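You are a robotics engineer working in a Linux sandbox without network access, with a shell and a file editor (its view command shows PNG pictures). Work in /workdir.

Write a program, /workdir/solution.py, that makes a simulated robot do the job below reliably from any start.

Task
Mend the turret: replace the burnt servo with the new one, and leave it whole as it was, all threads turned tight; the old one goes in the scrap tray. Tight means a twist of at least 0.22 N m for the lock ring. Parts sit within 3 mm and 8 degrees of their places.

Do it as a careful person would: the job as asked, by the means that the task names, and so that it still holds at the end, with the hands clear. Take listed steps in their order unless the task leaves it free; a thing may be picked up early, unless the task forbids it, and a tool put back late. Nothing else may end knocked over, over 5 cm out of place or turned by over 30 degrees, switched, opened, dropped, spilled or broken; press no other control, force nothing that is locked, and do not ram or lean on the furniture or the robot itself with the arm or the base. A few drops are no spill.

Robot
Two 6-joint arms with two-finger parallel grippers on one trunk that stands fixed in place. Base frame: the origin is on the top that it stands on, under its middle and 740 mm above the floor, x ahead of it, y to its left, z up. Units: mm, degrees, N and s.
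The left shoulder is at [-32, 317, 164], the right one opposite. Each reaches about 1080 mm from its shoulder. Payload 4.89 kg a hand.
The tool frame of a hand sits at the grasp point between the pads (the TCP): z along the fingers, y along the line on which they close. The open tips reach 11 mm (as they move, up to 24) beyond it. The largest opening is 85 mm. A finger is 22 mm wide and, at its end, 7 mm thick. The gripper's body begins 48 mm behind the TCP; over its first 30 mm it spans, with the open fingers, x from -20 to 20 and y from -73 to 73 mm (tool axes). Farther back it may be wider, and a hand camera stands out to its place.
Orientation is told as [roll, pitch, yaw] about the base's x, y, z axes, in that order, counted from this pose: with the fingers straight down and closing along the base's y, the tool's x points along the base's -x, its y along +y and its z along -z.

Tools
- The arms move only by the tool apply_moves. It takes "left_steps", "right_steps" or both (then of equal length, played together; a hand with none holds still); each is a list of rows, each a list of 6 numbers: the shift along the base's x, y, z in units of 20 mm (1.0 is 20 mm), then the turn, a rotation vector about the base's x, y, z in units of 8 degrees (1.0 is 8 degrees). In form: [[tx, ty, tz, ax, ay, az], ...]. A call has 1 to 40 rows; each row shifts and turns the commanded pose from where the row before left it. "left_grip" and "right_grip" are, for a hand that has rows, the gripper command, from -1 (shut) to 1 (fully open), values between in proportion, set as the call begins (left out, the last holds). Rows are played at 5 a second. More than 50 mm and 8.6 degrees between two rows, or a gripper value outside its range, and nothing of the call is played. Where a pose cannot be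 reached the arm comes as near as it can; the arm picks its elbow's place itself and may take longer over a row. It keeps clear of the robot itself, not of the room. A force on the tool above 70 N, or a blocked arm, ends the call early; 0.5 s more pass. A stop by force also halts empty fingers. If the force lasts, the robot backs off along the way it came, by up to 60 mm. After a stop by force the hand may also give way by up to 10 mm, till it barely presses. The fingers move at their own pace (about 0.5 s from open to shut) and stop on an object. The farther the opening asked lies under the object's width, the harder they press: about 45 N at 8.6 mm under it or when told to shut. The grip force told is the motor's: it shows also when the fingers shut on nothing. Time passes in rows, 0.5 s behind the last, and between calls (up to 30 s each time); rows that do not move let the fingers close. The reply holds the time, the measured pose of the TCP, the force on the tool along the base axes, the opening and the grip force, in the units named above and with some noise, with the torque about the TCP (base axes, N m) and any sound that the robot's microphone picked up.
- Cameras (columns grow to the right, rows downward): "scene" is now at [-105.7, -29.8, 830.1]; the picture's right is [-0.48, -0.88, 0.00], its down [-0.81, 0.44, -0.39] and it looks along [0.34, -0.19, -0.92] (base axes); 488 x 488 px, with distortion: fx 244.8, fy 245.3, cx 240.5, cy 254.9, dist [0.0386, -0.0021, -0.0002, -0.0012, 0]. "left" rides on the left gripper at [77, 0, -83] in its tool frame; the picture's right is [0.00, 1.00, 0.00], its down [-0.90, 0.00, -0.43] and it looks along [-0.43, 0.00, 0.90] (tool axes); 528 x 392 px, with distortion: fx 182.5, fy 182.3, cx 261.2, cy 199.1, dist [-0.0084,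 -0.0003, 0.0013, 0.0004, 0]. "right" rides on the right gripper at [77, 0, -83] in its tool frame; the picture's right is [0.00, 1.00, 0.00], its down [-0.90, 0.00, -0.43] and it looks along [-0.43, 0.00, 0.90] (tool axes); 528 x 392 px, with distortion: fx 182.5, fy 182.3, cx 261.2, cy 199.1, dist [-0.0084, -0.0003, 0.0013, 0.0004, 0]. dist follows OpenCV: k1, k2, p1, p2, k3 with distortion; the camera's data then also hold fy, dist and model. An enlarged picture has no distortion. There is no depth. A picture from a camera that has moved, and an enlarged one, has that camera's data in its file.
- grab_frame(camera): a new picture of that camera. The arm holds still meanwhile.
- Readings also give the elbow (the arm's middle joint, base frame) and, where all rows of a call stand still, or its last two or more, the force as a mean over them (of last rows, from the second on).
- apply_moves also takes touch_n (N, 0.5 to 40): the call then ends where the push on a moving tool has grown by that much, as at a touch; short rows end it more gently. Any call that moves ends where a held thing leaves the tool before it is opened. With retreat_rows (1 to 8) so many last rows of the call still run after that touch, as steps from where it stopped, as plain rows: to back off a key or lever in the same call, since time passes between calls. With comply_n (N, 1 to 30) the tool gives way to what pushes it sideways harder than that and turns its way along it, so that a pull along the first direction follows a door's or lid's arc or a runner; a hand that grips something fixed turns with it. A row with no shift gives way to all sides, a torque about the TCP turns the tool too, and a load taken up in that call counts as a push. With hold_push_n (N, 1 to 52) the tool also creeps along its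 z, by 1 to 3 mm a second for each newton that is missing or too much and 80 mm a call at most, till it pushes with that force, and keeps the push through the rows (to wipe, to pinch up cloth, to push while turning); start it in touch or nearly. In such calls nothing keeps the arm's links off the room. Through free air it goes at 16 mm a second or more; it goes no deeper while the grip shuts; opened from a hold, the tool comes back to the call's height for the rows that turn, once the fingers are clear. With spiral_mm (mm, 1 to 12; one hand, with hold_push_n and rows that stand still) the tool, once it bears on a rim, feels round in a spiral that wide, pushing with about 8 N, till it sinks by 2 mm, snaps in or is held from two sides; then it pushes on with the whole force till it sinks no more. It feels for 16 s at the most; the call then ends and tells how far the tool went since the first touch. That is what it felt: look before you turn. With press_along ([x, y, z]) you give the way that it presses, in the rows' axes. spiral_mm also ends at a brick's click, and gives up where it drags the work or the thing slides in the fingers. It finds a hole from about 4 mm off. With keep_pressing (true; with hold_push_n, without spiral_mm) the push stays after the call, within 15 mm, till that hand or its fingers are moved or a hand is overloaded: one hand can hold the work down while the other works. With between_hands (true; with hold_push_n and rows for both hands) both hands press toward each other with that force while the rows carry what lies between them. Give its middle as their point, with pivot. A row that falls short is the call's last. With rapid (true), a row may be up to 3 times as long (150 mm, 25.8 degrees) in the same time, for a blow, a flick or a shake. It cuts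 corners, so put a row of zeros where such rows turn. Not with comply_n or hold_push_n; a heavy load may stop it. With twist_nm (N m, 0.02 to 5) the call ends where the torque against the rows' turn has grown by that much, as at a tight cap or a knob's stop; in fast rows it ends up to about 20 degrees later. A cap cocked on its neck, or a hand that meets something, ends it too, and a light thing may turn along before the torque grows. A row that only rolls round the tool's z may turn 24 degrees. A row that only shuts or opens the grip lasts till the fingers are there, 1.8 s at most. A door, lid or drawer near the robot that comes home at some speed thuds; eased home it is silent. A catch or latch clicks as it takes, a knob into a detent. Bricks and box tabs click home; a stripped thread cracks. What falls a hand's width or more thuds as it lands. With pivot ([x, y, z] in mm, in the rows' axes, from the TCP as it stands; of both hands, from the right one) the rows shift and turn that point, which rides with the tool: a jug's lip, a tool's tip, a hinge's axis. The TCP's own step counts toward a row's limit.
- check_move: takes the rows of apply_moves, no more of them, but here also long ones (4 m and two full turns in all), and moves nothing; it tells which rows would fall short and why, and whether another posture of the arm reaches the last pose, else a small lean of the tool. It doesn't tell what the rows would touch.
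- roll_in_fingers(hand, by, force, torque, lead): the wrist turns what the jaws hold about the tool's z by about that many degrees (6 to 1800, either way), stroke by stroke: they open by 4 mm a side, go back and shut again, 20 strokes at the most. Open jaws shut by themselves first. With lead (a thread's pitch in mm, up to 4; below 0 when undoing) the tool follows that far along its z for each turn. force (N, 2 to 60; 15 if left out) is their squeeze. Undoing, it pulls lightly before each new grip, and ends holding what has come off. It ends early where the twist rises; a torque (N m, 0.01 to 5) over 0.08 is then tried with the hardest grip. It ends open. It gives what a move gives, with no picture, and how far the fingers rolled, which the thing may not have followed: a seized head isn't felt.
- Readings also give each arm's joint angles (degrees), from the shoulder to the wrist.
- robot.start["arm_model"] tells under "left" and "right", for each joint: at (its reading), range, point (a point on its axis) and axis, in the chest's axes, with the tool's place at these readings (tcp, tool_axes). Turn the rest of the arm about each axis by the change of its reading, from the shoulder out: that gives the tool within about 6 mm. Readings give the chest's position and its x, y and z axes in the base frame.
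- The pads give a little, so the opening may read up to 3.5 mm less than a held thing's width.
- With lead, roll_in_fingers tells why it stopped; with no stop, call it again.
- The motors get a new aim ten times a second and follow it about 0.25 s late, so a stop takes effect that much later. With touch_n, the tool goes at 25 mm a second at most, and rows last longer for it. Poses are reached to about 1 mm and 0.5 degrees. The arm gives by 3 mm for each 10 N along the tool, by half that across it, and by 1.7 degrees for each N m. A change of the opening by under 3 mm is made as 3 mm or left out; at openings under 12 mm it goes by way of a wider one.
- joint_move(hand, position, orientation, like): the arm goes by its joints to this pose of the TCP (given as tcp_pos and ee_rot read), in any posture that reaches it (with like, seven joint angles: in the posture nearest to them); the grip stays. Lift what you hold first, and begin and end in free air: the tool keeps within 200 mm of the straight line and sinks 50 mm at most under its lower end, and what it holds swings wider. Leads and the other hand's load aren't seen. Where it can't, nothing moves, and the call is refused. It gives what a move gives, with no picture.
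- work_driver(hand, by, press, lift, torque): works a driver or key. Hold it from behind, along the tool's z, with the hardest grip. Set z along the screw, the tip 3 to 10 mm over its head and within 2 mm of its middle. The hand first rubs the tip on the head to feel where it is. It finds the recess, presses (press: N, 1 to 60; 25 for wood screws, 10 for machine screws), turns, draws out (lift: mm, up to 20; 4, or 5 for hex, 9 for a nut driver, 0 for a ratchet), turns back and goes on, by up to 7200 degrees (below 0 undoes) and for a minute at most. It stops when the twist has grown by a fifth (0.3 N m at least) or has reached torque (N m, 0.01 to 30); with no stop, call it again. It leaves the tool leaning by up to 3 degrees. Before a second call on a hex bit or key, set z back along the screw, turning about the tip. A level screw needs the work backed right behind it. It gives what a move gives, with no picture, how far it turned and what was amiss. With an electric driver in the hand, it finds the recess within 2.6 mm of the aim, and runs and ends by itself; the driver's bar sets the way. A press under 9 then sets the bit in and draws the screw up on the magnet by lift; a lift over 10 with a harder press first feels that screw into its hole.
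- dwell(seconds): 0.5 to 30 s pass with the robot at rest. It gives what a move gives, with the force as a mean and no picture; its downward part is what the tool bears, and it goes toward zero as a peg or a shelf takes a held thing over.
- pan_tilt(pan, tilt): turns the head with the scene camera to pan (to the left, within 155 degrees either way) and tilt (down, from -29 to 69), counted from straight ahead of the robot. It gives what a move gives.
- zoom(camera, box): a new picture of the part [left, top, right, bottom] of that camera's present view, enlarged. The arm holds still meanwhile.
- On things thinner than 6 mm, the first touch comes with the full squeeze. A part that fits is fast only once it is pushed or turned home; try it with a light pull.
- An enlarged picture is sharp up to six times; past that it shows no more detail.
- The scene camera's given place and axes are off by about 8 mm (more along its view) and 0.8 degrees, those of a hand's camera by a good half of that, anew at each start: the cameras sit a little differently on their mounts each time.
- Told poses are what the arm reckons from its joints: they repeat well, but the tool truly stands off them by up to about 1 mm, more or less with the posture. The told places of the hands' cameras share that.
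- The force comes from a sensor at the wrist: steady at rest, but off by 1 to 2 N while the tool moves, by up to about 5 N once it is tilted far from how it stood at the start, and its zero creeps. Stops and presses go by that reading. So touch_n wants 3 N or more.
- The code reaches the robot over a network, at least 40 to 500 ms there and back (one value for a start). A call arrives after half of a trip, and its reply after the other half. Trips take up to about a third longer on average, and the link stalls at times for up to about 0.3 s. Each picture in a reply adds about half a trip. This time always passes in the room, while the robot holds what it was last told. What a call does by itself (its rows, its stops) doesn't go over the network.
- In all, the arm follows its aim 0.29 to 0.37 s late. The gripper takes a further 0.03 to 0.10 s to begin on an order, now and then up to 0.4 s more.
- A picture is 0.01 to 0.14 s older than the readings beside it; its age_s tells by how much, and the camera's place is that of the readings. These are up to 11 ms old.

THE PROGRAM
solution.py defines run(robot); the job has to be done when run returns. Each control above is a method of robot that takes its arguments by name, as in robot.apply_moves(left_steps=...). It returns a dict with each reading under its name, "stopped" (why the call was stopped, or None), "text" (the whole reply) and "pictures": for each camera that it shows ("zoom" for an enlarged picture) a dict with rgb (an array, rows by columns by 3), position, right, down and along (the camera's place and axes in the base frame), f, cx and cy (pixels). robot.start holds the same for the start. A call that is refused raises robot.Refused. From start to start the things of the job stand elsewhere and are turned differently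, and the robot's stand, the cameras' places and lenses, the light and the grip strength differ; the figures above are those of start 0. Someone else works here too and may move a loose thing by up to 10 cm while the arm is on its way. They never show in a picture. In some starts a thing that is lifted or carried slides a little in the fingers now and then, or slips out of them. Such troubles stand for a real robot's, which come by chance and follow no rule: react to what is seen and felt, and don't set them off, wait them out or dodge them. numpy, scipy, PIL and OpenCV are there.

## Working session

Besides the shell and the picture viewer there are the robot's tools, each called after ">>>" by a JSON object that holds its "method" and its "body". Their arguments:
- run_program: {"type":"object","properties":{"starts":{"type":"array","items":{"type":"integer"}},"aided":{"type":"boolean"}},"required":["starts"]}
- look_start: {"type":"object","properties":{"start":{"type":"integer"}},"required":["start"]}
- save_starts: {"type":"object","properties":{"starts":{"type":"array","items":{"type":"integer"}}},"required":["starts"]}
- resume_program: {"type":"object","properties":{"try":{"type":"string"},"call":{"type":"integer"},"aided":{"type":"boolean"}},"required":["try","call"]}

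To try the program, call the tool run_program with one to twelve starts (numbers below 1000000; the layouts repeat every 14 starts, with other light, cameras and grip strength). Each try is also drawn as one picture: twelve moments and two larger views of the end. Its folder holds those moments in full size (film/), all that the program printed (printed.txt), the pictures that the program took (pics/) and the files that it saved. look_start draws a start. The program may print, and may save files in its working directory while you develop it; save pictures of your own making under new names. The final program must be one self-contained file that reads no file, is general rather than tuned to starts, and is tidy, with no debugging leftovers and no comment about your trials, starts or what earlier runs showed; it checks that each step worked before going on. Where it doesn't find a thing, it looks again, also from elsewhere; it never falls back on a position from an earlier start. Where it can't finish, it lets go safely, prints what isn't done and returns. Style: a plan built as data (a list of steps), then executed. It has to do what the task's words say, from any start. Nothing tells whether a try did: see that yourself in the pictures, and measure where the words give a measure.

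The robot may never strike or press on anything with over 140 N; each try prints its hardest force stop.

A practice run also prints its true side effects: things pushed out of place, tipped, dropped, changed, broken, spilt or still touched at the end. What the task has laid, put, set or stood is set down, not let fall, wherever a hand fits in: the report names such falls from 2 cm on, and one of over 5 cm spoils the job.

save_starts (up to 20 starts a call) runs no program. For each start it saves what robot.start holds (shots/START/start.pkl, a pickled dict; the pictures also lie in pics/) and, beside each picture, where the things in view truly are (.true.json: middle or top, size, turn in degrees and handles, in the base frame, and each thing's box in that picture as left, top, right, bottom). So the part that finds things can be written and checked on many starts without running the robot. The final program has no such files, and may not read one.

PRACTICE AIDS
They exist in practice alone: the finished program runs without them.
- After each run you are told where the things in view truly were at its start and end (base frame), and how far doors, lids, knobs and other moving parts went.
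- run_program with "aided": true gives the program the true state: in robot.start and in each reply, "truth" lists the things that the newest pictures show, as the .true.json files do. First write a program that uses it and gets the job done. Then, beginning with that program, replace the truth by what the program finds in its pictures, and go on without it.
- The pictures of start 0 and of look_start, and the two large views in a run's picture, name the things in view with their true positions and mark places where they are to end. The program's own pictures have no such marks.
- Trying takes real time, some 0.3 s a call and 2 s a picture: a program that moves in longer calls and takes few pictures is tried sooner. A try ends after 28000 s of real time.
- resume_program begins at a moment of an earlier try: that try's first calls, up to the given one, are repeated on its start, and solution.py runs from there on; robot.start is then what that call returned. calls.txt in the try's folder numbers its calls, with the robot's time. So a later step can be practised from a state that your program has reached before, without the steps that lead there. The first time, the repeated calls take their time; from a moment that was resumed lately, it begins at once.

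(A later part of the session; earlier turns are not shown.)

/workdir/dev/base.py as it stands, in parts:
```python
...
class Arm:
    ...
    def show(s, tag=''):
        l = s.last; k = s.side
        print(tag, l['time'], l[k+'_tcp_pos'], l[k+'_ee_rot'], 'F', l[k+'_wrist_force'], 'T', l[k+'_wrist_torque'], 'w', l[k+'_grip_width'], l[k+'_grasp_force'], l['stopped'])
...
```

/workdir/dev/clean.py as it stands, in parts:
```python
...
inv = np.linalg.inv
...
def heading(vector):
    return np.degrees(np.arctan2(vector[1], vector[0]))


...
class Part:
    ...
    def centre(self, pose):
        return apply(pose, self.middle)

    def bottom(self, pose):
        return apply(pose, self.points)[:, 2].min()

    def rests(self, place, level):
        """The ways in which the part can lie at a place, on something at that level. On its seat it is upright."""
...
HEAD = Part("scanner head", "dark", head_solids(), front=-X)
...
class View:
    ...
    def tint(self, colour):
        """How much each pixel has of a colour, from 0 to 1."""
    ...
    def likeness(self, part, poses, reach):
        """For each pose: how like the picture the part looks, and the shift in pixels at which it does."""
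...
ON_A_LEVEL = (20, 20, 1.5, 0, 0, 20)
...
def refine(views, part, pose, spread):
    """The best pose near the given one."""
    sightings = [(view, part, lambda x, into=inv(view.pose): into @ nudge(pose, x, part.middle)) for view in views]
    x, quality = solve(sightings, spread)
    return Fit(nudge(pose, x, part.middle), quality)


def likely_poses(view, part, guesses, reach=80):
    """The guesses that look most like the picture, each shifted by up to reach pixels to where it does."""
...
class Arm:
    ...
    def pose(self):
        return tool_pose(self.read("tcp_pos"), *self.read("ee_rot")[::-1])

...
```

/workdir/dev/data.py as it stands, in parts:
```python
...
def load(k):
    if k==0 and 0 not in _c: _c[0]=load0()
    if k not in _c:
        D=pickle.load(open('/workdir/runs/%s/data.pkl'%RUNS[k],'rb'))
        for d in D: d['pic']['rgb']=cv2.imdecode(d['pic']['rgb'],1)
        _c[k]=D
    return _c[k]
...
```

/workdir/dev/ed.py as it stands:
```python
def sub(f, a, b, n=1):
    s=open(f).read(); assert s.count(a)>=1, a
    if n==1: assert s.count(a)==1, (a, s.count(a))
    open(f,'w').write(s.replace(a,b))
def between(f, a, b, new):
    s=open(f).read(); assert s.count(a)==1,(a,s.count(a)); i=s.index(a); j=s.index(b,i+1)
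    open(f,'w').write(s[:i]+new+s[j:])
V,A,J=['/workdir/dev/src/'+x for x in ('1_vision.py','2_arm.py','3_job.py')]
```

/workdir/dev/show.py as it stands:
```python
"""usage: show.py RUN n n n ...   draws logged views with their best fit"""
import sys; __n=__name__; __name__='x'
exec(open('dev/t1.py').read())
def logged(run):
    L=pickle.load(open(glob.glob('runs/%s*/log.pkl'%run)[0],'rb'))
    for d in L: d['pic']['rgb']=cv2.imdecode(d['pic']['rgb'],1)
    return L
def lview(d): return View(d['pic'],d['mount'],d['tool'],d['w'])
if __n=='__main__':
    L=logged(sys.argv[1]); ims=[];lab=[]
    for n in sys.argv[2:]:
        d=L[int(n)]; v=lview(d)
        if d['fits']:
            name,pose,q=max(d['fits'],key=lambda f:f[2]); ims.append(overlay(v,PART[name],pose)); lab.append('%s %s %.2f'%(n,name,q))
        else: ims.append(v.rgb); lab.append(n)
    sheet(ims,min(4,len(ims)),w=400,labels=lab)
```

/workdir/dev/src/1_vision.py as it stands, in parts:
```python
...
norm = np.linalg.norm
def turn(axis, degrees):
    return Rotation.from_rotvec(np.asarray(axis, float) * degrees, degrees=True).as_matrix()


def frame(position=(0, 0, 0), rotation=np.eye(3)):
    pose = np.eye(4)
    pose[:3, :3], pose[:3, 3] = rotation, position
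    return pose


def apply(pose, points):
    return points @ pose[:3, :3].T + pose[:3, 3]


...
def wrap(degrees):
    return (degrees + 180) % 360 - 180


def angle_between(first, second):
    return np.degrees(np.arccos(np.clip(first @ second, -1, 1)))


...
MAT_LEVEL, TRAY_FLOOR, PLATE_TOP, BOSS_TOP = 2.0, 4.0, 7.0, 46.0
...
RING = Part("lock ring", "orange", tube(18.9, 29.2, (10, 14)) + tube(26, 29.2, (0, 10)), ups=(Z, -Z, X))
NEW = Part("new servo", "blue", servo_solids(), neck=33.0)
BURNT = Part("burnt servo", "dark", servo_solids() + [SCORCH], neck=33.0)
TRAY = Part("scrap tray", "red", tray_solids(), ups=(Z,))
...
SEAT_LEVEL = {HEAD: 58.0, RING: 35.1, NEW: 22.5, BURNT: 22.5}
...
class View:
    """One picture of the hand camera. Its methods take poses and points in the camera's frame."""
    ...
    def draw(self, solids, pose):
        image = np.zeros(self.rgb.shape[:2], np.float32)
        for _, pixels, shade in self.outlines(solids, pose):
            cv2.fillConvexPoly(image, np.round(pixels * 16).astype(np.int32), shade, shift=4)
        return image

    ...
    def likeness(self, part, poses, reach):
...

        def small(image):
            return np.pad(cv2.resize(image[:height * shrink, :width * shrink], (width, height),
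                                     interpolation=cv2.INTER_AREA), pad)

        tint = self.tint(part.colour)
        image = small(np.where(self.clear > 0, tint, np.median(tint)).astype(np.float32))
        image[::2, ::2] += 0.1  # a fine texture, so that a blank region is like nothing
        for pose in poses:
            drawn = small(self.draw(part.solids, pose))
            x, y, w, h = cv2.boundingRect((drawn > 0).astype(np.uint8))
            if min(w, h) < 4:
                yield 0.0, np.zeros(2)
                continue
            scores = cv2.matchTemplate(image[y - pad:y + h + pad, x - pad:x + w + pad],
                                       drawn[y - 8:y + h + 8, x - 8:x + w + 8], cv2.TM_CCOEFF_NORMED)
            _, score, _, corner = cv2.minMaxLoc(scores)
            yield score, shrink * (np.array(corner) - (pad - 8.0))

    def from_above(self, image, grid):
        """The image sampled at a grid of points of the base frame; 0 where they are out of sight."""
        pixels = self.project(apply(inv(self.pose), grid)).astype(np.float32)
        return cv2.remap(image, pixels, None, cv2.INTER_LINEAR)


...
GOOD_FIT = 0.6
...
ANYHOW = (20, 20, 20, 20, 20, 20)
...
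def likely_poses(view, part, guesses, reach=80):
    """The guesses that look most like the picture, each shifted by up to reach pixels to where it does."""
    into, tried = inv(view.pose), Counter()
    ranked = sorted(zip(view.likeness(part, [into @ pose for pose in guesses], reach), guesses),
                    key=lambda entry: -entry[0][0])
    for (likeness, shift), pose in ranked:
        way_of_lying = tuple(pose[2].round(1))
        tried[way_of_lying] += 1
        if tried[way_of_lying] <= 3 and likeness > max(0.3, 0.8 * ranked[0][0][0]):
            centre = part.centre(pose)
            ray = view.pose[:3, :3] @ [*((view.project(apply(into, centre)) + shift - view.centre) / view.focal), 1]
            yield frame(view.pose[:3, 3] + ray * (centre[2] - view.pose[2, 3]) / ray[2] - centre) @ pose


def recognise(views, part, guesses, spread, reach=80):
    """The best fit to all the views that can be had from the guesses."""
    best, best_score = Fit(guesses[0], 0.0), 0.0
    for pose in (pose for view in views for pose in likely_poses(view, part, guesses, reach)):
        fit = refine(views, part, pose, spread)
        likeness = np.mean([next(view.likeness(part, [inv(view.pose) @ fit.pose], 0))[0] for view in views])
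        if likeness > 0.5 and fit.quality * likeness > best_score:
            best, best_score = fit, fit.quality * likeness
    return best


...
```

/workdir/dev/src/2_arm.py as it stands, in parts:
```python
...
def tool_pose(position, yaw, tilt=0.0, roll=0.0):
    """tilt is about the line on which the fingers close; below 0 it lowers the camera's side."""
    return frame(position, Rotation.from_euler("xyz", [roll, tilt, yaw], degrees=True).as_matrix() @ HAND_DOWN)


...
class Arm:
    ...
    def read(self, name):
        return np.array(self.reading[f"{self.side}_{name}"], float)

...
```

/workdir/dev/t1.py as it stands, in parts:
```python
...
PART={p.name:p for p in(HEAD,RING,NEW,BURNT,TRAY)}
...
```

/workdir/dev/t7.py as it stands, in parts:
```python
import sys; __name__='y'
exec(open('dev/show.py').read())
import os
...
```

View /tmp/m.png

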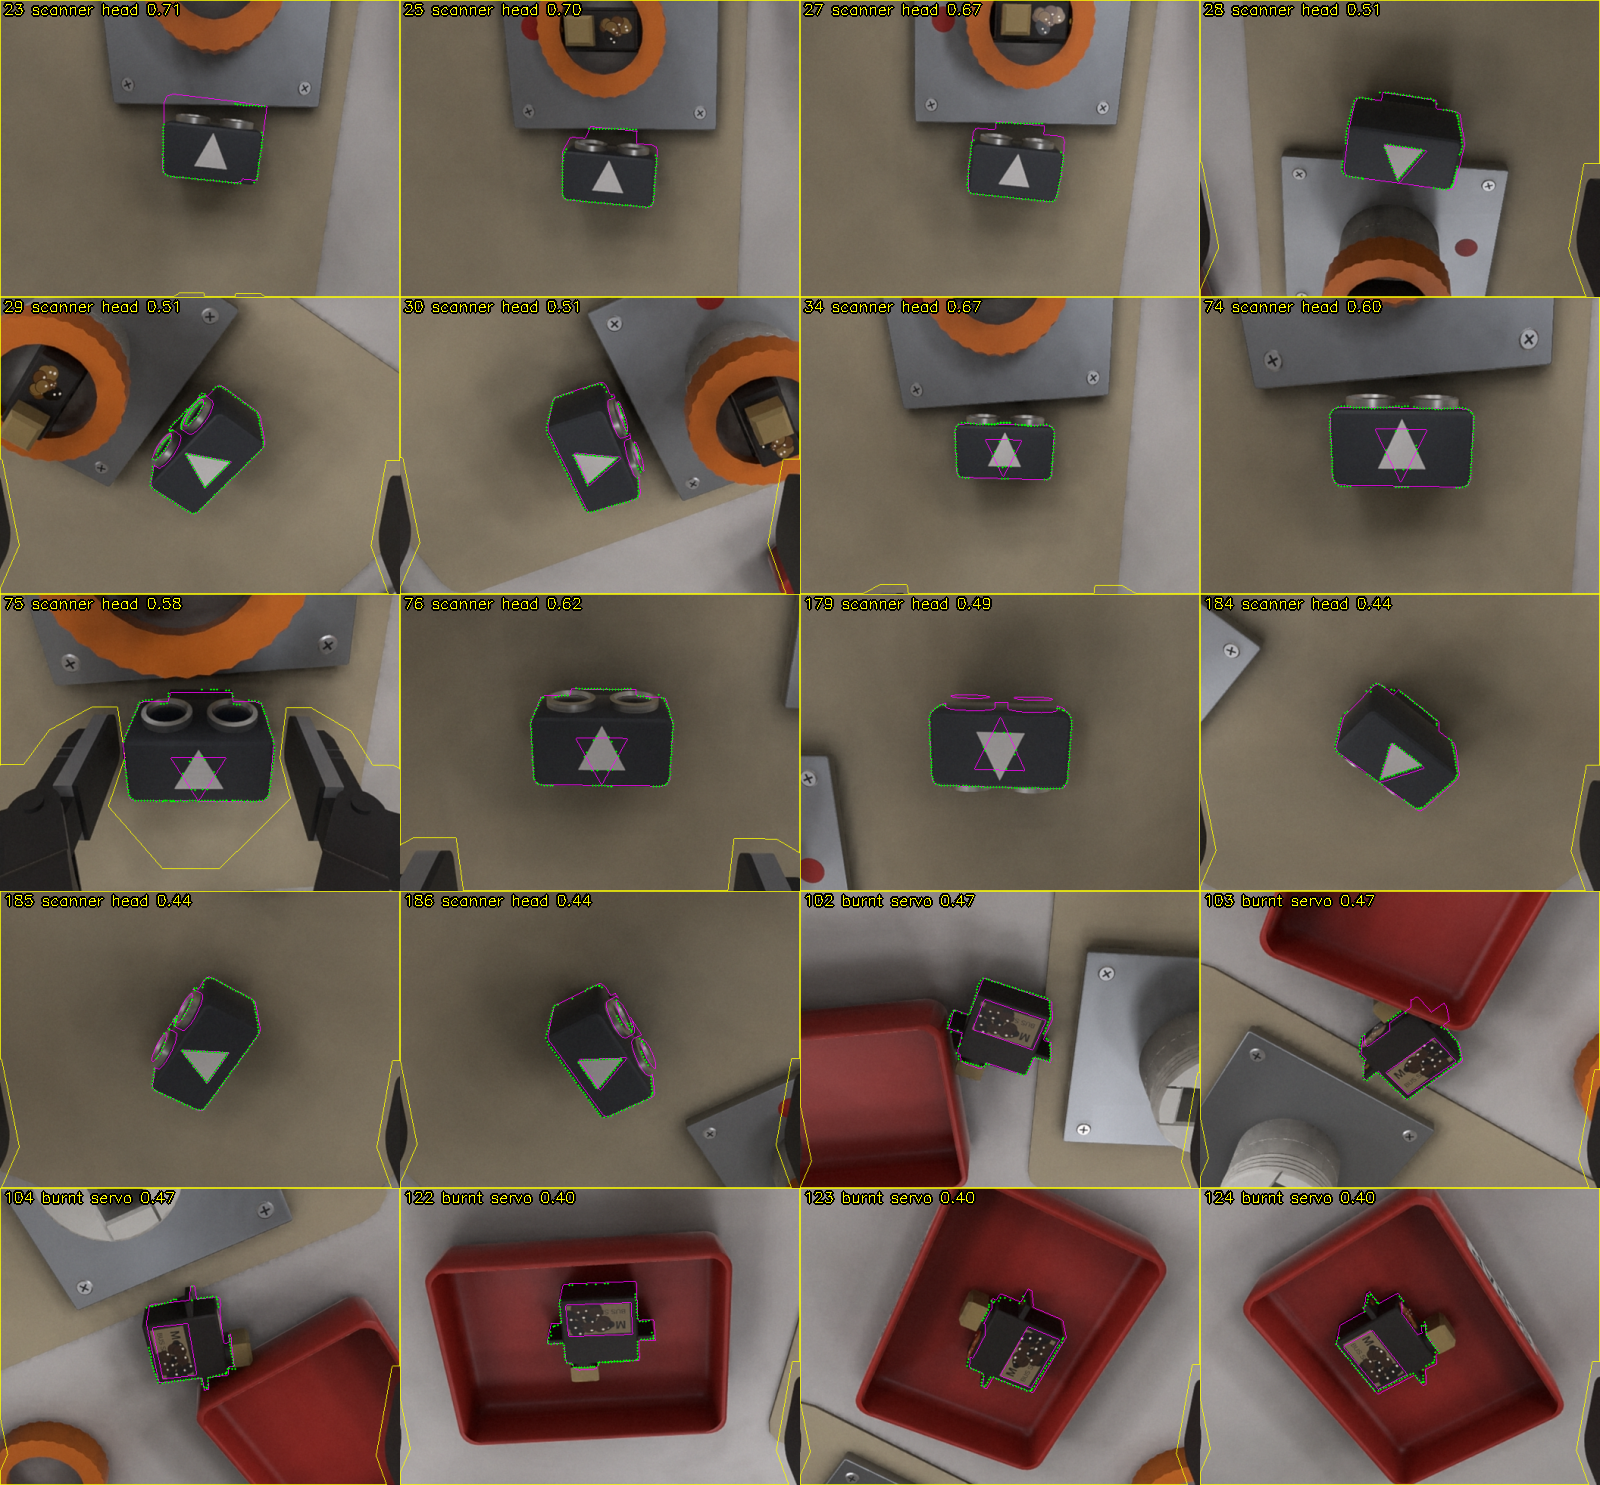

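View /workdir/runs/025_start0/film/10_844s.png

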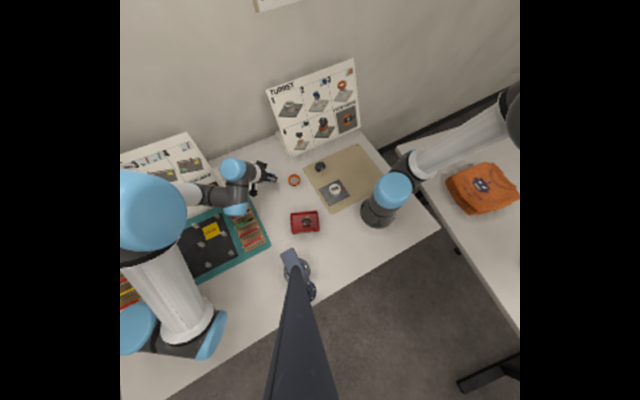

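```bash
cd /workdir && cat > dev/fk.py <<'EOF'
import pickle, numpy as np, glob, json
from scipy.optimize import least_squares
exec(open('dev/src/1_vision.py').read()); exec(open('dev/src/2_arm.py').read())
np.set_printoptions(precision=1, suppress=True, linewidth=200)
S=pickle.load(open('shots/0/start.pkl','rb')); M=S['arm_model']['left']; C=np.array(S['chest position'])
def fk(q):
    T=np.eye(4); pts=[]
    for at,p,a,qq in zip(M['at'],M['point'],M['axis'],q):
        p=np.array(p)+C; R=turn(np.array(a)/norm(a),qq-at); pts.append((apply(T,p),T[:3,:3]@a)); T=T@frame(p-R@p,R)
    return T@frame(np.array(M['tcp'])+C,np.array(M['tool_axes']).T),pts
def ik(tool):
    free=[0,1,3,4,5,6]
    def f(x):
        q=np.array(M['at'],float); q[free]=x; T,_=fk(q); return np.r_[(T-tool)[:3,3],200*(T-tool)[:3,:3].ravel()]
    r=least_squares(f,np.array(M['at'],float)[free]); q=np.array(M['at'],float); q[free]=r.x; return q,r.cost
if __name__=='__main__':
    print(M)
    for pos,yaw,tilt in (((459,-93,60),-52,60),((361,21,20),-47.7,60),((383,-170,20),-95,60),((393,-110,25),-79,60)):
        q,c=ik(tool_pose(pos,yaw,tilt)); print(pos,q,c)
        for p,a in fk(q)[1]: print('   ',p,(a*10).round()/10)
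EOF
python dev/fk.py; cat shots/0/pics/*scene.true.json 2>/dev/null | head -c 3000; ls shots/0 shots/0/pics
```

```text
{'at': [41.7, 8.59, 0.0, 78.12, 86.72, 89.97, 41.76], 'range': [[-170.0, 170.0], [-95.0, 112.0], [0.0, 0.0], [2.0, 164.0], [-66.0, 273.0], [-170.0, 170.0], [-175.0, 175.0]], 'point': [[60.0, 420.0, 0.0], [-31.8, 317.0, 0.0], [-31.8, 317.0, 0.0], [102.7, 372.5, 420.3], [394.9, 112.2, 442.8], [310.4, 17.4, 442.8], [385.1, -49.2, 342.8]], 'axis': [[0.0, 0.0, -1.0], [0.6653, 0.7466, 0.0], [0.0, 0.0, 0.0], [0.6653, 0.7466, 0.0], [-0.6653, -0.7466, 0.0], [0.7466, -0.6653, 0.0002], [0.0002, 0.0006, 1.0]], 'slides': [False, False, False, False, False, False, False], 'tcp': [385.0, -49.3, 200.8], 'tool_axes': [[-1.0, -0.001, 0.0002], [-0.001, 1.0, -0.0006], [-0.0002, -0.0006, -1.0]]}
{"time_s": 0.0, "things": [{"name": "new servo", "centre": [164.0, -328.0, 24.0], "size": [46.0, 16.0, 44.0], "yaw": 107.0, "tilt": 0, "foot_top_z": [2.0, 46.0]}, {"name": "scanner head", "centre": [233.0, -313.0, 75.0], "size": [48.0, 29.0, 34.0], "yaw": -90.0, "tilt": 0, "foot_top_z": [58.0, 92.0]}, {"name": "lock ring", "centre": [235.0, -305.0, 42.0], "size": [59.0, 59.0, 14.0], "yaw": -90.0, "tilt": 0, "foot_top_z": [35.0, 49.0], "box": [254, 223, 258, 237]}, {"name": "burnt servo", "centre": [235.0, -305.0, 44.0], "size": [46.0, 16.0, 44.0], "yaw": -90.0, "tilt": 0, "foot_top_z": [23.0, 66.0]}, {"name": "scrap tray", "top": [169.0, -118.0, 4.0], "size": [108.0, 78.0], "yaw": -113.0}, {"name": "leaflet", "centre": [557.0, -404.0, 133.0], "size": [420.0, 193.0, 265.0], "yaw": -92.0, "tilt": 0, "foot_top_z": [0.0, 265.0], "box": [177, 83, 285, 202]}, {"name": "red-topped wall", "centre": [372.0, 104.0, 23.0], "size": [84.0, 8.0, 32.0], "yaw": -90.0, "tilt": 0, "foot_top_z": [7.0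, 39.0], "box": [131, 244, 156, 259]}, {"name": "red-topped wall", "centre": [326.0, 104.0, 23.0], "size": [84.0, 8.0, 32.0], "yaw": -90.0, "tilt": 0, "foot_top_z": [7.0, 39.0], "box": [135, 255, 161, 270]}, {"name": "green-topped wall", "centre": [280.0, 104.0, 23.0], "size": [84.0, 8.0, 32.0], "yaw": -90.0, "tilt": 0, "foot_top_z": [7.0, 39.0], "box": [140, 266, 165, 280]}, {"name": "red-topped wall", "centre": [234.0, 104.0, 23.0], "size": [84.0, 8.0, 32.0], "yaw": -90.0, "tilt": 0, "foot_top_z": [7.0, 39.0], "box": [144, 277, 170, 292]}, {"name": "red-topped wall", "centre": [188.0, 104.0, 23.0], "size": [84.0, 8.0, 32.0], "yaw": -90.0, "tilt": 0, "foot_top_z": [7.0, 39.0], "box": [149, 288, 176, 303]}, {"name": "red scrap tray", "centre": [169.0, -118.0, 13.0], "size": [120.0, 90.0, 26.0], "yaw": -113.0, "tilt": 0, "foot_top_z": [0.0, 26.0], "box": [207, 257, 244, 286]}]}shots/0:
pics
start.pkl

shots/0/pics:
000_left.json
000_left.png
000_left.true.json
000_right.json
000_right.png
000_right.true.json
000_scene.json
000_scene.png
000_scene.true.json/workdir/dev/fk.py:9: RuntimeWarning: invalid value encountered in divide
  p=np.array(p)+C; R=turn(np.array(a)/norm(a),qq-at); pts.append((apply(T,p),T[:3,:3]@a)); T=T@frame(p-R@p,R)
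Traceback (most recent call last):
  File "/workdir/dev/fk.py", line 19, in <module>
    q,c=ik(tool_pose(pos,yaw,tilt)); print(pos,q,c)
        ~~^^^^^^^^^^^^^^^^^^^^^^^^^
  File "/workdir/dev/fk.py", line 15, in ik
    r=least_squares(f,np.array(M['at'],float)[free]); q=np.array(M['at'],float); q[free]=r.x; return q,r.cost
ValueError: Residuals are not finite in the initial point.
```

```bash
cd /workdir && sed -i 's#np.array(a)/norm(a)#np.array(a)/(norm(a)+1e-12)#; s#    print(M)##' dev/fk.py && python dev/fk.py
```

```text
(459, -93, 60) [43.1 73.2  0.  19.6 33.1 97.7 -4.5] 1.9599986261739387e-08
    [ 60.  419.9 164. ] [ 0.  0. -1.]
    [-34.3 319.2 164. ] [0.7 0.7 0. ]
    [-34.3 319.2 164. ] [0. 0. 0.]
    [352.2 136.6 286.6] [0.7 0.7 0. ]
    [ 638.  -131.   267.3] [-0.7 -0.7 -0. ]
    [ 551.2 -223.7  267.3] [ 0.4 -0.3 -0.9]
    [ 534.7 -189.9  130.9] [ 0.5 -0.7  0.5]
(361, 21, 20) [40.5 48.7  0.  74.9 63.8 96.2 -3.6] 1.9599986270349507e-08
    [ 60.  419.9 164. ] [ 0.  0. -1.]
    [-29.6 315.  164. ] [0.6 0.8 0. ]
    [-29.6 315.  164. ] [0. 0. 0.]
    [298.2 207.1 444.6] [ 0.6  0.8 -0. ]
    [546.3  -4.8 227.4] [-0.6 -0.8  0. ]
    [ 463.8 -101.4  227.4] [ 0.4 -0.3 -0.9]
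    [443.8 -70.   90.9] [ 0.6 -0.6  0.5]
(383, -170, 20) [ 60.1  71.3   0.   30.2  46.6 119.7 -19.2] 1.959998628315976e-08
    [ 60.  419.9 164. ] [ 0.  0. -1.]
    [-59.6 351.1 164. ] [0.9 0.5 0. ]
    [-59.6 351.1 164. ] [0. 0. 0.]
    [254.5  67.4 300.5] [ 0.9  0.5 -0. ]
    [ 446.1 -265.6  222.7] [-0.9 -0.5  0. ]
    [ 336.  -328.9  222.8] [ 0.3 -0.5 -0.8]
    [ 372.3 -292.5   90.9] [-0.1 -0.9  0.5]
(393, -110, 25) [ 53.8  64.9   0.   42.   49.4 111.7 -13.3] 1.9599986267807094e-08
    [ 60.  419.9 164. ] [ 0.  0. -1.]
    [-51.3 338.4 164. ] [0.8 0.6 0. ]
    [-51.3 338.4 164. ] [0. 0. 0.]
    [281.9 105.2 344.1] [ 0.8  0.6 -0. ]
    [ 503.6 -197.3  230.3] [-0.8 -0.6  0. ]
    [ 401.2 -272.4  230.3] [ 0.3 -0.4 -0.8]
    [ 416.5 -230.7   95.9] [ 0.2 -0.9  0.5]
```

```bash
cd /workdir && cat dev/t1.py | head -60; cat > dev/t8.py <<'EOF'
import sys; __name__='x'
exec(open('dev/show.py').read().replace("__n=__name__","__n='y'"))
np.set_printoptions(precision=2, suppress=True, linewidth=200)
L=logged('025_start11')
for n in (23,25,34):
    v=lview(L[n]); part=HEAD; place=np.array([350,-258,15.])
    guesses=[p for level in (1,7,58,46) for p in part.rests(place,level)]
    into=inv(v.pose)
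    ranked=sorted(zip(v.likeness(part,[into@p for p in guesses],105),guesses),key=lambda e:-e[0][0])
    print(n,len(guesses))
    for i,((l,s),p) in enumerate(ranked):
        if i<8 or p[2,2]>.99 and abs(heading(p[:3,0]))<10: print(i,'%.3f'%l,s,p[2,:3],'%.0f'%heading(p[:3,0]),part.bottom(p))
    for p in likely_poses(v,part,guesses,105):
        f=refine([v],part,p,ON_A_LEVEL); print('   ',p[2,:3],'%.0f'%heading(p[:3,0]),'%.0f'%part.bottom(p),'q %.2f'%f.quality,'l %.2f'%next(v.likeness(part,[into@f.pose],0))[0])
    cv2.imwrite('/tmp/t%d.png'%n,(v.tint('dark')*255).astype(np.uint8))
cv2.imwrite('/tmp/m.png',np.hstack([cv2.imread('/tmp/t%d.png'%n) for n in (23,25,34)]))
EOF
python dev/t8.py
```

```text
import sys,time; sys.path.insert(0,'dev')
from data import *
exec(open('dev/src/1_vision.py').read())
np.set_printoptions(precision=2,suppress=True,linewidth=170)
PART={p.name:p for p in(HEAD,RING,NEW,BURNT,TRAY)}
def tpose(d,name):
    t=d['truth'][name]; c=np.array(t['centre'],float); y=t['yaw']
    if name=='scanner head': R=turn(Z,y+90); return frame(c+R@[1.7,0,-17],R)
    if name=='lock ring': return frame(c-[0,0,7])
    if name=='scrap tray': return frame(c*[1,1,0],turn(Z,y))
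    return frame(c-[0,0,22],turn(Z,y))
NOM=frame([77,0,-83.5],Rotation.from_matrix(np.array([[0,1,0],[-.902,0,-.431],[-.431,0,.902]]).T).as_matrix())
def view(d,mount=NOM): return View(d['pic'],mount,frame(d['p'],d['R']),d['w'])
def overlay(v,part,pose,reach=3):
    im=v.rgb.copy(); P=inv(v.pose)@pose
    for c in cv2.findContours((v.clear>0.5).astype(np.uint8),cv2.RETR_LIST,cv2.CHAIN_APPROX_NONE)[0]: cv2.drawContours(im,[c],-1,(255,255,0),1)
    for c in cv2.findContours((v.draw(part.solids,P)>0.75).astype(np.uint8),cv2.RETR_LIST,cv2.CHAIN_APPROX_NONE)[0]: cv2.drawContours(im,[c],-1,(255,0,255),1)
    p,n,t,_=v.match(part,P,reach); px=v.project(apply(P,p)); q=px+(t-(px*n).sum(1))[:,None]*n
    for a in q.round().astype(int): cv2.circle(im,tuple(int(x) for x in a),1,(0,255,0),-1)
    return im
def desc(P): return '%s yaw %.1f up %s'%(P[:3,3],heading(P[:3,0]),P[2,:3])

if __name__=='__main__':
  M={}
  for k in range(1,10):
    D=load(k); t=time.time(); ds=get(k,'cal')+[get(k,'near scanner head')[0]]
    h=nudge(tpose(ds[0],'scanner head'),np.array([5,-4,0,0,0,3.]))
    m,h,r=calibrate([view(d) for d in ds],NOM,h); M[k]=m
    print(k,'mount',m[:3,3],Rotation.from_matrix(m[:3,:3]@NOM[:3,:3].T).as_rotvec(degrees=True),'head',h[:2,3],'%.2f'%heading(h[:3,0]),'ring',r[:2,3],'%.1fs'%(time.time()-t))
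  pickle.dump(M,open('dev/mounts.pkl','wb'))
else: MOUNTS=pickle.load(open('dev/mounts.pkl','rb'))
23 744
0 0.616 [ 4. 24.] [0. 0. 1.] 180 1.0
1 0.596 [ 4. 24.] [0. 0. 1.] 180 7.0
2 0.595 [  6. -14.] [ 0.   -0.92  0.38] 180 45.99999999999999
3 0.593 [12.  4.] [ 0.71  0.   -0.7 ] 75 46.00000000000001
4 0.591 [12.  4.] [ 0.71  0.   -0.7 ] 60 46.0
5 0.588 [14.  6.] [ 0.56  0.   -0.83] 75 45.99999999999999
6 0.588 [ 22. -14.] [0.   0.92 0.38] 180 45.99999999999999
7 0.585 [6. 0.] [ 0.71  0.   -0.7 ] 165 46.00000000000001
159 0.518 [  6. -18.] [0. 0. 1.] 0 58.0
270 0.487 [  8. -14.] [0. 0. 1.] 0 46.0
274 0.487 [ 4. 30.] [0. 0. 1.] 0 1.0
359 0.451 [ 6. 30.] [0. 0. 1.] 0 7.0
    [0. 0. 1.] 180 1 q 0.54 l 0.48
    [0. 0. 1.] 180 7 q 0.41 l 0.49
    [ 0.   -0.92  0.38] 180 46 q 0.44 l 0.59
    [ 0.71  0.   -0.7 ] 75 46 q 0.12 l 0.61
    [ 0.71  0.   -0.7 ] 60 46 q 0.12 l 0.61
    [ 0.56  0.   -0.83] 75 46 q 0.12 l 0.60
    [0.   0.92 0.38] 180 46 q 0.38 l 0.60
    [ 0.71  0.   -0.7 ] 165 46 q 0.34 l 0.54
    [ 0.56  0.   -0.83] 60 46 q 0.10 l 0.60
    [ 0. -1.  0.] 180 46 q 0.46 l 0.59
    [0. 1. 0.] 180 46 q 0.55 l 0.60
    [1. 0. 0.] 0 46 q 0.38 l 0.54
    [ 0. -1.  0.] 165 46 q 0.46 l 0.59
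    [ 0.56  0.   -0.83] 165 46 q 0.34 l 0.54
    [1. 0. 0.] -120 46 q 0.12 l 0.58
    [ 0.71  0.   -0.7 ] 180 7 q 0.51 l 0.56
    [1. 0. 0.] 120 46 q 0.09 l 0.57
    [0. 1. 0.] -15 46 q 0.63 l 0.57
    [0. 1. 0.] 165 46 q 0.55 l 0.60
    [0.   0.92 0.38] 0 46 q 0.26 l 0.58
    [ 0.56  0.   -0.83] 180 7 q 0.49 l 0.56
    [ 0. -1.  0.] 0 46 q 0.58 l 0.53
    [-1.  0.  0.] 180 46 q 0.18 l 0.56
    [ 0.71  0.   -0.7 ] -15 7 q 0.50 l 0.51
    [ 0.   -0.92  0.38] 0 46 q 0.27 l 0.55
    [0.   0.92 0.38] 165 46 q 0.38 l 0.60
    [ 0.   -0.92  0.38] 165 46 q 0.44 l 0.59
    [ 0.71  0.   -0.7 ] 165 7 q 0.51 l 0.56
    [-1.  0.  0.] 45 46 q 0.09 l 0.53
    [0. 0. 1.] 120 46 q 0.15 l 0.51
    [0. 0. 1.] 135 46 q 0.17 l 0.53
    [0. 0. 1.] -15 46 q 0.22 l 0.52
    [ 0.56  0.   -0.83] 165 7 q 0.49 l 0.56
    [ 0.71  0.   -0.7 ] 180 1 q 0.52 l 0.53
    [-1.  0.  0.] -60 46 q 0.08 l 0.53
    [ 0.  0. -1.] -45 46 q 0.12 l 0.50
    [ 0.56  0.   -0.83] 180 1 q 0.52 l 0.52
    [ 0.71  0.   -0.7 ] -15 1 q 0.44 l 0.49
    [ 0.  0. -1.] -60 46 q 0.32 l 0.36
    [0. 0. 1.] -15 58 q 0.27 l 0.46
    [ 0.56  0.   -0.83] 135 7 q 0.12 l 0.51
    [ 0.  0. -1.] -15 46 q 0.37 l 0.50
    [ 0.71  0.   -0.7 ] 165 1 q 0.51 l 0.53
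    [1. 0. 0.] 0 7 q 0.52 l 0.39
    [0. 0. 1.] 0 58 q 0.20 l 0.53
    [0. 0. 1.] 120 58 q 0.15 l 0.49
    [ 0.56  0.   -0.83] 165 1 q 0.52 l 0.52
    [0. 0. 1.] -30 7 q 0.22 l 0.49
    [0. 0. 1.] 135 7 q 0.23 l 0.49
    [1. 0. 0.] 0 1 q 0.41 l 0.37
    [ 0.56  0.   -0.83] 135 1 q 0.16 l 0.49
25 744
0 0.617 [ 18. -14.] [ 0.71  0.   -0.7 ] 180 46.00000000000001
1 0.614 [ 18. -16.] [ 0.56  0.   -0.83] 180 45.99999999999999
2 0.603 [ 12. -22.] [ 0.56  0.   -0.83] 165 45.99999999999999
3 0.602 [ 12. -20.] [ 0.71  0.   -0.7 ] 165 46.00000000000001
4 0.601 [ 20. -28.] [0. 0. 1.] 165 58.0
5 0.598 [ 14. -18.] [ 0.71  0.   -0.7 ] -15 46.00000000000001
6 0.591 [ 16. -20.] [1. 0. 0.] 165 46.0
7 0.589 [ 18. -20.] [ 0.71  0.   -0.7 ] -165 46.00000000000001
104 0.520 [ 24. -26.] [0. 0. 1.] 0 58.0
134 0.509 [ 18. -16.] [0. 0. 1.] 0 46.0
297 0.455 [ 0. 24.] [0. 0. 1.] 0 1.0
348 0.444 [  0. -20.] [0. 0. 1.] 0 7.0
    [ 0.71  0.   -0.7 ] 180 46 q 0.35 l 0.59
    [ 0.56  0.   -0.83] 180 46 q 0.37 l 0.58
    [ 0.56  0.   -0.83] 165 46 q 0.47 l 0.57
    [ 0.71  0.   -0.7 ] 165 46 q 0.47 l 0.57
    [0. 0. 1.] 165 58 q 0.28 l 0.48
    [ 0.71  0.   -0.7 ] -15 46 q 0.39 l 0.56
    [1. 0. 0.] 165 46 q 0.38 l 0.53
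    [0. 0. 1.] 165 46 q 0.34 l 0.50
    [ 0.56  0.   -0.83] 180 7 q 0.44 l 0.58
    [ 0.56  0.   -0.83] 150 46 q 0.15 l 0.60
    [ 0.71  0.   -0.7 ] 180 7 q 0.45 l 0.58
    [0. 0. 1.] -15 58 q 0.31 l 0.54
    [0. 0. 1.] 180 58 q 0.35 l 0.54
    [ 0.56  0.   -0.83] 180 1 q 0.45 l 0.58
    [0. 0. 1.] -15 46 q 0.27 l 0.54
    [1. 0. 0.] 150 46 q 0.39 l 0.53
    [ 0.71  0.   -0.7 ] 180 1 q 0.43 l 0.56
    [1. 0. 0.] -165 46 q 0.19 l 0.51
    [ 0.56  0.   -0.83] 165 7 q 0.44 l 0.58
    [0. 0. 1.] 180 46 q 0.35 l 0.53
    [ 0.71  0.   -0.7 ] -15 7 q 0.56 l 0.55
    [ 0.71  0.   -0.7 ] 165 7 q 0.43 l 0.58
    [-1.  0.  0.] -15 46 q 0.18 l 0.51
    [ 0.56  0.   -0.83] 165 1 q 0.45 l 0.58
    [0. 0. 1.] 180 1 q 0.48 l 0.45
    [ 0.71  0.   -0.7 ] -15 1 q 0.61 l 0.53
    [0.   0.92 0.38] 180 46 q 0.32 l 0.55
    [ 0.71  0.   -0.7 ] 165 1 q 0.43 l 0.56
    [-1.  0.  0.] -30 46 q 0.13 l 0.54
    [0. 0. 1.] 180 7 q 0.25 l 0.46
    [ 0.56  0.   -0.83] -165 7 q 0.44 l 0.58
    [-1.  0.  0.] -45 46 q 0.08 l 0.53
    [ 0.56  0.   -0.83] -165 1 q 0.45 l 0.58
    [0.   0.92 0.38] 165 46 q 0.28 l 0.54
    [1. 0. 0.] 165 7 q 0.63 l 0.48
    [0. 0. 1.] 135 7 q 0.32 l 0.49
    [1. 0. 0.] 165 1 q 0.63 l 0.46
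    [1. 0. 0.] 150 7 q 0.20 l 0.53
    [0. 0. 1.] 150 7 q 0.16 l 0.51
    [ 0.  0. -1.] 165 46 q 0.34 l 0.44
    [0. 0. 1.] 135 1 q 0.31 l 0.49
    [-1.  0.  0.] -15 7 q 0.30 l 0.46
    [1. 0. 0.] -165 7 q 0.18 l 0.50
    [0.   0.92 0.38] 150 46 q 0.19 l 0.47
    [ 0.   -0.92  0.38] 165 46 q 0.35 l 0.50
    [1. 0. 0.] 150 1 q 0.19 l 0.51
    [ 0.  0. -1.] 180 46 q 0.43 l 0.49
    [ 0.  0. -1.] 150 46 q 0.31 l 0.45
34 744
0 0.601 [  2. -22.] [ 0.   -0.92  0.38] 180 45.99999999999999
1 0.596 [ 12. -22.] [ 0. -1.  0.] 180 46.0
2 0.593 [ 16. -24.] [0.   0.92 0.38] 180 45.99999999999999
3 0.591 [ 10. -12.] [1. 0. 0.] 0 46.0
4 0.590 [8. 0.] [ 0.71  0.   -0.7 ] 180 46.00000000000001
5 0.588 [ 6. 28.] [0. 0. 1.] 180 1.0
6 0.588 [  8. -22.] [0. 1. 0.] 180 46.0
7 0.587 [ 4. 10.] [ 0.71  0.   -0.7 ] 180 7.0
224 0.501 [  0. -30.] [0. 0. 1.] 0 58.0
247 0.494 [  4. -18.] [0. 0. 1.] 0 46.0
283 0.482 [ 6. 30.] [0. 0. 1.] 0 1.0
402 0.439 [ 4. 14.] [0. 0. 1.] 0 7.0
    [ 0.   -0.92  0.38] 180 46 q 0.41 l 0.61
    [ 0. -1.  0.] 180 46 q 0.42 l 0.60
    [0.   0.92 0.38] 180 46 q 0.45 l 0.61
    [1. 0. 0.] 0 46 q 0.27 l 0.53
    [ 0.71  0.   -0.7 ] 180 46 q 0.27 l 0.58
    [0. 0. 1.] 180 1 q 0.39 l 0.56
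    [0. 1. 0.] 180 46 q 0.48 l 0.60
    [ 0.71  0.   -0.7 ] 180 7 q 0.45 l 0.57
    [0. 0. 1.] 180 7 q 0.30 l 0.55
    [ 0.71  0.   -0.7 ] 75 46 q 0.12 l 0.59
    [ 0.56  0.   -0.83] 180 46 q 0.27 l 0.58
    [ 0.56  0.   -0.83] 180 7 q 0.47 l 0.57
    [ 0. -1.  0.] 165 46 q 0.41 l 0.60
    [ 0.56  0.   -0.83] 75 46 q 0.10 l 0.59
    [ 0.71  0.   -0.7 ] 60 46 q 0.13 l 0.59
    [ 0.56  0.   -0.83] 60 46 q 0.12 l 0.59
    [0. 1. 0.] 165 46 q 0.49 l 0.60
    [0. 1. 0.] 15 46 q 0.20 l 0.56
    [ 0. -1.  0.] -165 46 q 0.43 l 0.60
    [-1.  0.  0.] 180 46 q 0.18 l 0.53
    [1. 0. 0.] -165 46 q 0.14 l 0.54
    [1. 0. 0.] -15 46 q 0.33 l 0.52
    [0.   0.92 0.38] 15 46 q 0.18 l 0.54
    [ 0.   -0.92  0.38] -165 46 q 0.41 l 0.61
    [0. 0. 1.] 180 46 q 0.27 l 0.55
    [0.   0.92 0.38] 165 46 q 0.44 l 0.60
    [ 0.71  0.   -0.7 ] 180 1 q 0.47 l 0.54
    [ 0.56  0.   -0.83] 180 1 q 0.46 l 0.53
    [ 0.   -0.92  0.38] 165 46 q 0.20 l 0.60
    [-1.  0.  0.] 45 46 q 0.06 l 0.53
    [ 0.  0. -1.] 180 46 q 0.47 l 0.50
    [0. 0. 1.] -15 46 q 0.21 l 0.50
    [ 0.71  0.   -0.7 ] -165 7 q 0.46 l 0.58
    [ 0.71  0.   -0.7 ] 15 7 q 0.39 l 0.47
    [-1.  0.  0.] 165 46 q 0.16 l 0.53
    [0. 0. 1.] 120 46 q 0.17 l 0.48
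    [ 0.  0. -1.] -15 46 q 0.19 l 0.51
    [ 0.56  0.   -0.83] -165 7 q 0.48 l 0.57
    [ 0.  0. -1.] 15 46 q 0.27 l 0.42
    [ 0.56  0.   -0.83] 165 7 q 0.48 l 0.57
    [0. 0. 1.] 180 58 q 0.26 l 0.51
    [0. 0. 1.] 15 58 q 0.10 l 0.50
    [0. 0. 1.] -15 58 q 0.11 l 0.51
    [0. 0. 1.] 165 7 q 0.27 l 0.55
    [0. 0. 1.] 165 1 q 0.40 l 0.56
    [ 0.71  0.   -0.7 ] 15 1 q 0.45 l 0.46
    [ 0.71  0.   -0.7 ] -165 1 q 0.47 l 0.54
    [0. 0. 1.] 135 7 q 0.29 l 0.49
    [1. 0. 0.] 0 7 q 0.47 l 0.49
    [ 0.56  0.   -0.83] -165 1 q 0.46 l 0.53
    [ 0.56  0.   -0.83] -150 1 q 0.17 l 0.48
    [0. 0. 1.] 135 1 q 0.28 l 0.48
    [1. 0. 0.] 0 1 q 0.35 l 0.47
```

View /tmp/m.png

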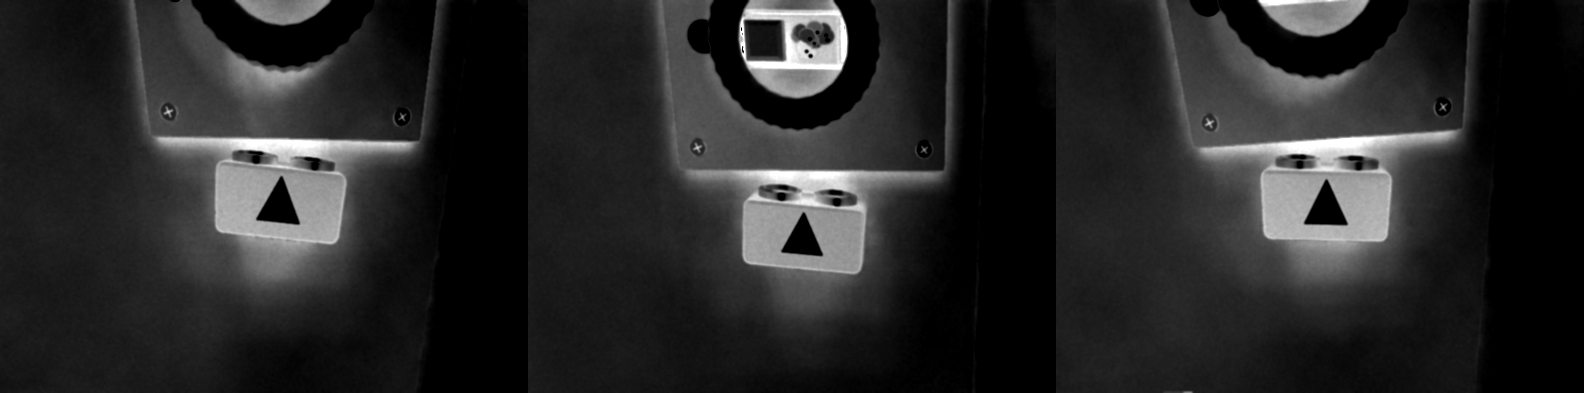

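```bash
cd /workdir && cat > dev/bench_make.py <<'EOF'
import sys; __name__='x'
exec(open('dev/show.py').read().replace("__n=__name__","__n='y'"))
import os
cases=[]
for f in sorted(glob.glob('runs/02[2-9]*/log.pkl')+glob.glob('runs/03*/log.pkl')):
    run=f.split('/')[1]; L=pickle.load(open(f,'rb'))
    for n,d in enumerate(L):
        if not d['fits']: continue
        name=d['fits'][0][0]
        if name=='scrap tray' or name not in d['truth']: continue
        t=d['truth'][name]; part=PART[name]; c=np.array(t['centre'],float)
        best=max(d['fits'],key=lambda f:f[2])
        if norm((part.centre(best[1])-c)[:2])>16 or c[2]>30: continue
        if d['tool'][2,3]<100 or d['w']<4: continue
        g=d.get('group',[n])
        if g[-1]!=n: continue
        tur=np.array(L[0]['truth']['lock ring']['centre'],float) if 'lock ring' in L[0]['truth'] else np.array(L[5]['truth']['lock ring']['centre'],float)
        cases.append(dict(run=run,n=n,name=name,t=t,views=[L[k] for k in g],turret=tur))
pickle.dump(cases,open('dev/cases.pkl','wb'))
print(len(cases),Counter((c['name'],len(c['views'])>1,c['t']['tilt']>10) for c in cases))
EOF
python dev/bench_make.py; ls runs | tail -30
```

```text
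369 Counter({('new servo', False, False): 72, ('lock ring', False, True): 62, ('scanner head', False, False): 44, ('lock ring', False, False): 41, ('burnt servo', False, True): 36, ('scanner head', False, True): 35, ('new servo', False, True): 24, ('burnt servo', False, False): 19, ('scanner head', True, True): 7, ('new servo', True, True): 7, ('scanner head', True, False): 6, ('burnt servo', True, True): 6, ('lock ring', True, False): 5, ('new servo', True, False): 3, ('lock ring', True, True): 2})
016_start5
016_start6
016_start7
016_start8
016_start9
017_start3
018_start1
018_start8
019_start8
020_start1
020_start8
021_start1
021_start8
022_start0
022_start3
022_start4
022_start5
022_start7
022_start9
023_start0
024_start0
024_start10
024_start11
024_start12
024_start13
024_start2
025_start0
025_start10
025_start11
025_start12
```

```bash
cd /workdir && cat > dev/bench.py <<'EOF'
"""usage: bench.py VISION.py [single|multi] [step]"""
import os; os.environ['OMP_NUM_THREADS']=os.environ['OPENBLAS_NUM_THREADS']='1'
import sys,time,pickle,multiprocessing
exec(open(sys.argv[1]).read()); cv2.setNumThreads(1)
PART={p.name:p for p in(HEAD,RING,NEW,BURNT,TRAY)}
cases=pickle.load(open('dev/cases.pkl','rb'))
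def lview(d): return View(dict(d['pic'],rgb=cv2.imdecode(d['pic']['rgb'],1)),d['mount'],d['tool'],d['w'])
def one(i):
    c=cases[i]; part=PART[c['name']]; t=c['t']; ctr=np.array(t['centre'],float); rng=np.random.default_rng(i); t0=time.process_time()
    views=[lview(d) for d in c['views']]
    if len(views)==1:
        place=np.r_[ctr[:2]+rng.uniform(-5,5,2),15]
        levels=[1]+([PLATE_TOP,SEAT_LEVEL[part],BOSS_TOP] if norm((place-c['turret'])[:2])<75 else [])
        guesses=[p for l in levels for p in part.rests(place,l)]
        fit=recognise(views,part,guesses,ON_A_LEVEL,105)
        if fit.quality<GOOD_FIT+.1:
            a=recognise(views,part,guesses,ANYHOW,105)
            if a.quality>fit.quality+.05 and -6<part.bottom(a.pose)<75: fit=a
    else:
        fit=recognise(views,part,list(part.rests(ctr+np.r_[rng.uniform(-3,3,2),0],2)),ANYHOW,120)
    tilt=angle_between(fit.pose[:3,2],Z); e=part.centre(fit.pose)-ctr
    ok=norm(e)<9 and abs(tilt-t['tilt'])<14
    if ok and t['tilt']<20 and part is not RING: ok=abs(wrap(heading(fit.pose[:3,0])-t['yaw']-(90 if part is HEAD else 0)))<10
    return i,ok,fit.quality,tilt,norm(e),time.process_time()-t0
if __name__=='__main__':
    multi=sys.argv[2]=='multi'; step=int(sys.argv[3]) if len(sys.argv)>3 else 1
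    idx=[i for i,c in enumerate(cases) if (len(c['views'])>1)==multi][::step]
    R=multiprocessing.Pool(2).map(one,idx,1); tally=Counter()
    for i,ok,q,tilt,e,dt in R:
        c=cases[i]; k='right' if ok and q>=GOOD_FIT else 'weak' if ok else 'WRONG' if q>=GOOD_FIT else 'none'; tally[c['name'],k]+=1
        if k!='right' or multi: print(k,c['run'],c['n'],c['name'],'q %.2f tilt %.0f true %s err %.1f  %.1fs'%(q,tilt,c['t']['tilt'],e,dt))
    print(sorted(tally.items())); print(Counter(k for (_,k),n in tally.items() for _ in range(n)),'mean time %.1f'%np.mean([r[5] for r in R]))
EOF
time python dev/bench.py dev/src/1_vision.py single 2
```

```text
WRONG 024_start10 22 scanner head q 0.75 tilt 72 true 90 err 35.5  2.2s
WRONG 024_start11 23 scanner head q 0.73 tilt 90 true 0 err 48.9  2.5s
WRONG 024_start2 56 lock ring q 0.81 tilt 0 true 180 err 0.6  0.4s
WRONG 024_start2 66 lock ring q 0.78 tilt 0 true 180 err 0.6  0.4s
WRONG 025_start10 43 new servo q 0.82 tilt 90 true 108 err 1.4  2.4s
WRONG 025_start11 23 scanner head q 0.69 tilt 92 true 0 err 47.6  6.8s
WRONG 025_start11 34 scanner head q 0.70 tilt 81 true 0 err 54.7  6.4s
WRONG 025_start11 54 scanner head q 0.69 tilt 96 true 0 err 4.2  4.8s
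WRONG 025_start11 61 scanner head q 0.69 tilt 7 true 0 err 2.6  6.5s
WRONG 025_start11 69 scanner head q 0.68 tilt 95 true 0 err 3.6  5.5s
weak 025_start11 128 burnt servo q 0.59 tilt 90 true 90 err 3.0  1.8s
WRONG 025_start11 135 new servo q 0.87 tilt 113 true 109 err 14.3  0.8s
[(('burnt servo', 'right'), 29), (('burnt servo', 'weak'), 1), (('lock ring', 'WRONG'), 2), (('lock ring', 'right'), 50), (('new servo', 'WRONG'), 2), (('new servo', 'right'), 45), (('scanner head', 'WRONG'), 7), (('scanner head', 'right'), 31)]
Counter({'right': 155, 'WRONG': 11, 'weak': 1}) mean time 1.0
real	1m29.586s
user	2m55.129s
sys	0m0.813s
```

```bash
cd /workdir && cp dev/src/1_vision.py /tmp/vb.py && python - <<'EOF'
exec(open('dev/ed.py').read())
V='/tmp/vb.py'
between(V,'        def small(image):','    def from_above','''        def small(image):
            return np.pad(cv2.resize(image[:height * shrink, :width * shrink], (width, height),
                                     interpolation=cv2.INTER_AREA), pad)

        def crisp(image):
            """Edges count for more than soft shadows do."""
            return cv2.GaussianBlur(image, (0, 0), 1) - KK * cv2.GaussianBlur(image, (0, 0), SS)

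        tint = self.tint(part.colour)
        image = crisp(small(np.where(self.clear > 0, tint, np.median(tint)).astype(np.float32)))
        image[::2, ::2] += 0.03  # a fine texture, so that a blank region is like nothing
        for pose in poses:
            drawn = small(self.draw(part.solids, pose))
            x, y, w, h = cv2.boundingRect((drawn > 0).astype(np.uint8))
            if min(w, h) < 4:
                yield 0.0, np.zeros(2)
                continue
            scores = cv2.matchTemplate(image[y - pad:y + h + pad, x - pad:x + w + pad],
                                       crisp(drawn[y - 8:y + h + 8, x - 8:x + w + 8]), cv2.TM_CCOEFF_NORMED)
            _, score, _, corner = cv2.minMaxLoc(scores)
            yield score, shrink * (np.array(corner) - (pad - 8.0))

''')
sub(V,'likeness > 0.5 and','likeness > LL and')
sub(V,'max(0.3, 0.8 *','max(0.2, RR *')
open(V,'a').write('\nimport os\nKK,SS,LL,RR=eval(os.environ["P"])\n')
EOF
for p in "1,5,0.3,0.7" "0.85,5,0.4,0.75"; do echo $p; P=$p python dev/bench.py /tmp/vb.py single 2; done
```

```text
1,5,0.3,0.7
WRONG 024_start11 23 scanner head q 0.86 tilt 180 true 0 err 5.9  2.0s
WRONG 024_start2 56 lock ring q 0.81 tilt 0 true 180 err 0.6  0.5s
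WRONG 024_start2 59 lock ring q 0.81 tilt 0 true 180 err 0.7  0.4s
WRONG 024_start2 66 lock ring q 0.78 tilt 0 true 180 err 0.6  0.5s
WRONG 025_start10 43 new servo q 0.82 tilt 90 true 108 err 1.4  1.6s
weak 025_start11 128 burnt servo q 0.59 tilt 90 true 90 err 3.0  1.8s
WRONG 025_start11 135 new servo q 0.94 tilt 146 true 109 err 6.9  0.7s
[(('burnt servo', 'right'), 29), (('burnt servo', 'weak'), 1), (('lock ring', 'WRONG'), 3), (('lock ring', 'right'), 49), (('new servo', 'WRONG'), 2), (('new servo', 'right'), 45), (('scanner head', 'WRONG'), 1), (('scanner head', 'right'), 37)]
Counter({'right': 160, 'WRONG': 6, 'weak': 1}) mean time 0.9
0.85,5,0.4,0.75
WRONG 024_start11 23 scanner head q 0.86 tilt 180 true 0 err 5.9  2.4s
WRONG 024_start2 56 lock ring q 0.81 tilt 0 true 180 err 0.6  0.5s
WRONG 024_start2 59 lock ring q 0.81 tilt 0 true 180 err 0.7  0.4s
WRONG 024_start2 66 lock ring q 0.78 tilt 0 true 180 err 0.6  0.4s
WRONG 025_start10 43 new servo q 0.82 tilt 90 true 108 err 1.4  1.9s
WRONG 025_start11 135 new servo q 0.94 tilt 146 true 109 err 6.9  0.5s
[(('burnt servo', 'right'), 30), (('lock ring', 'WRONG'), 3), (('lock ring', 'right'), 49), (('new servo', 'WRONG'), 2), (('new servo', 'right'), 45), (('scanner head', 'WRONG'), 1), (('scanner head', 'right'), 37)]
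Counter({'right': 161, 'WRONG': 6}) mean time 0.9
```

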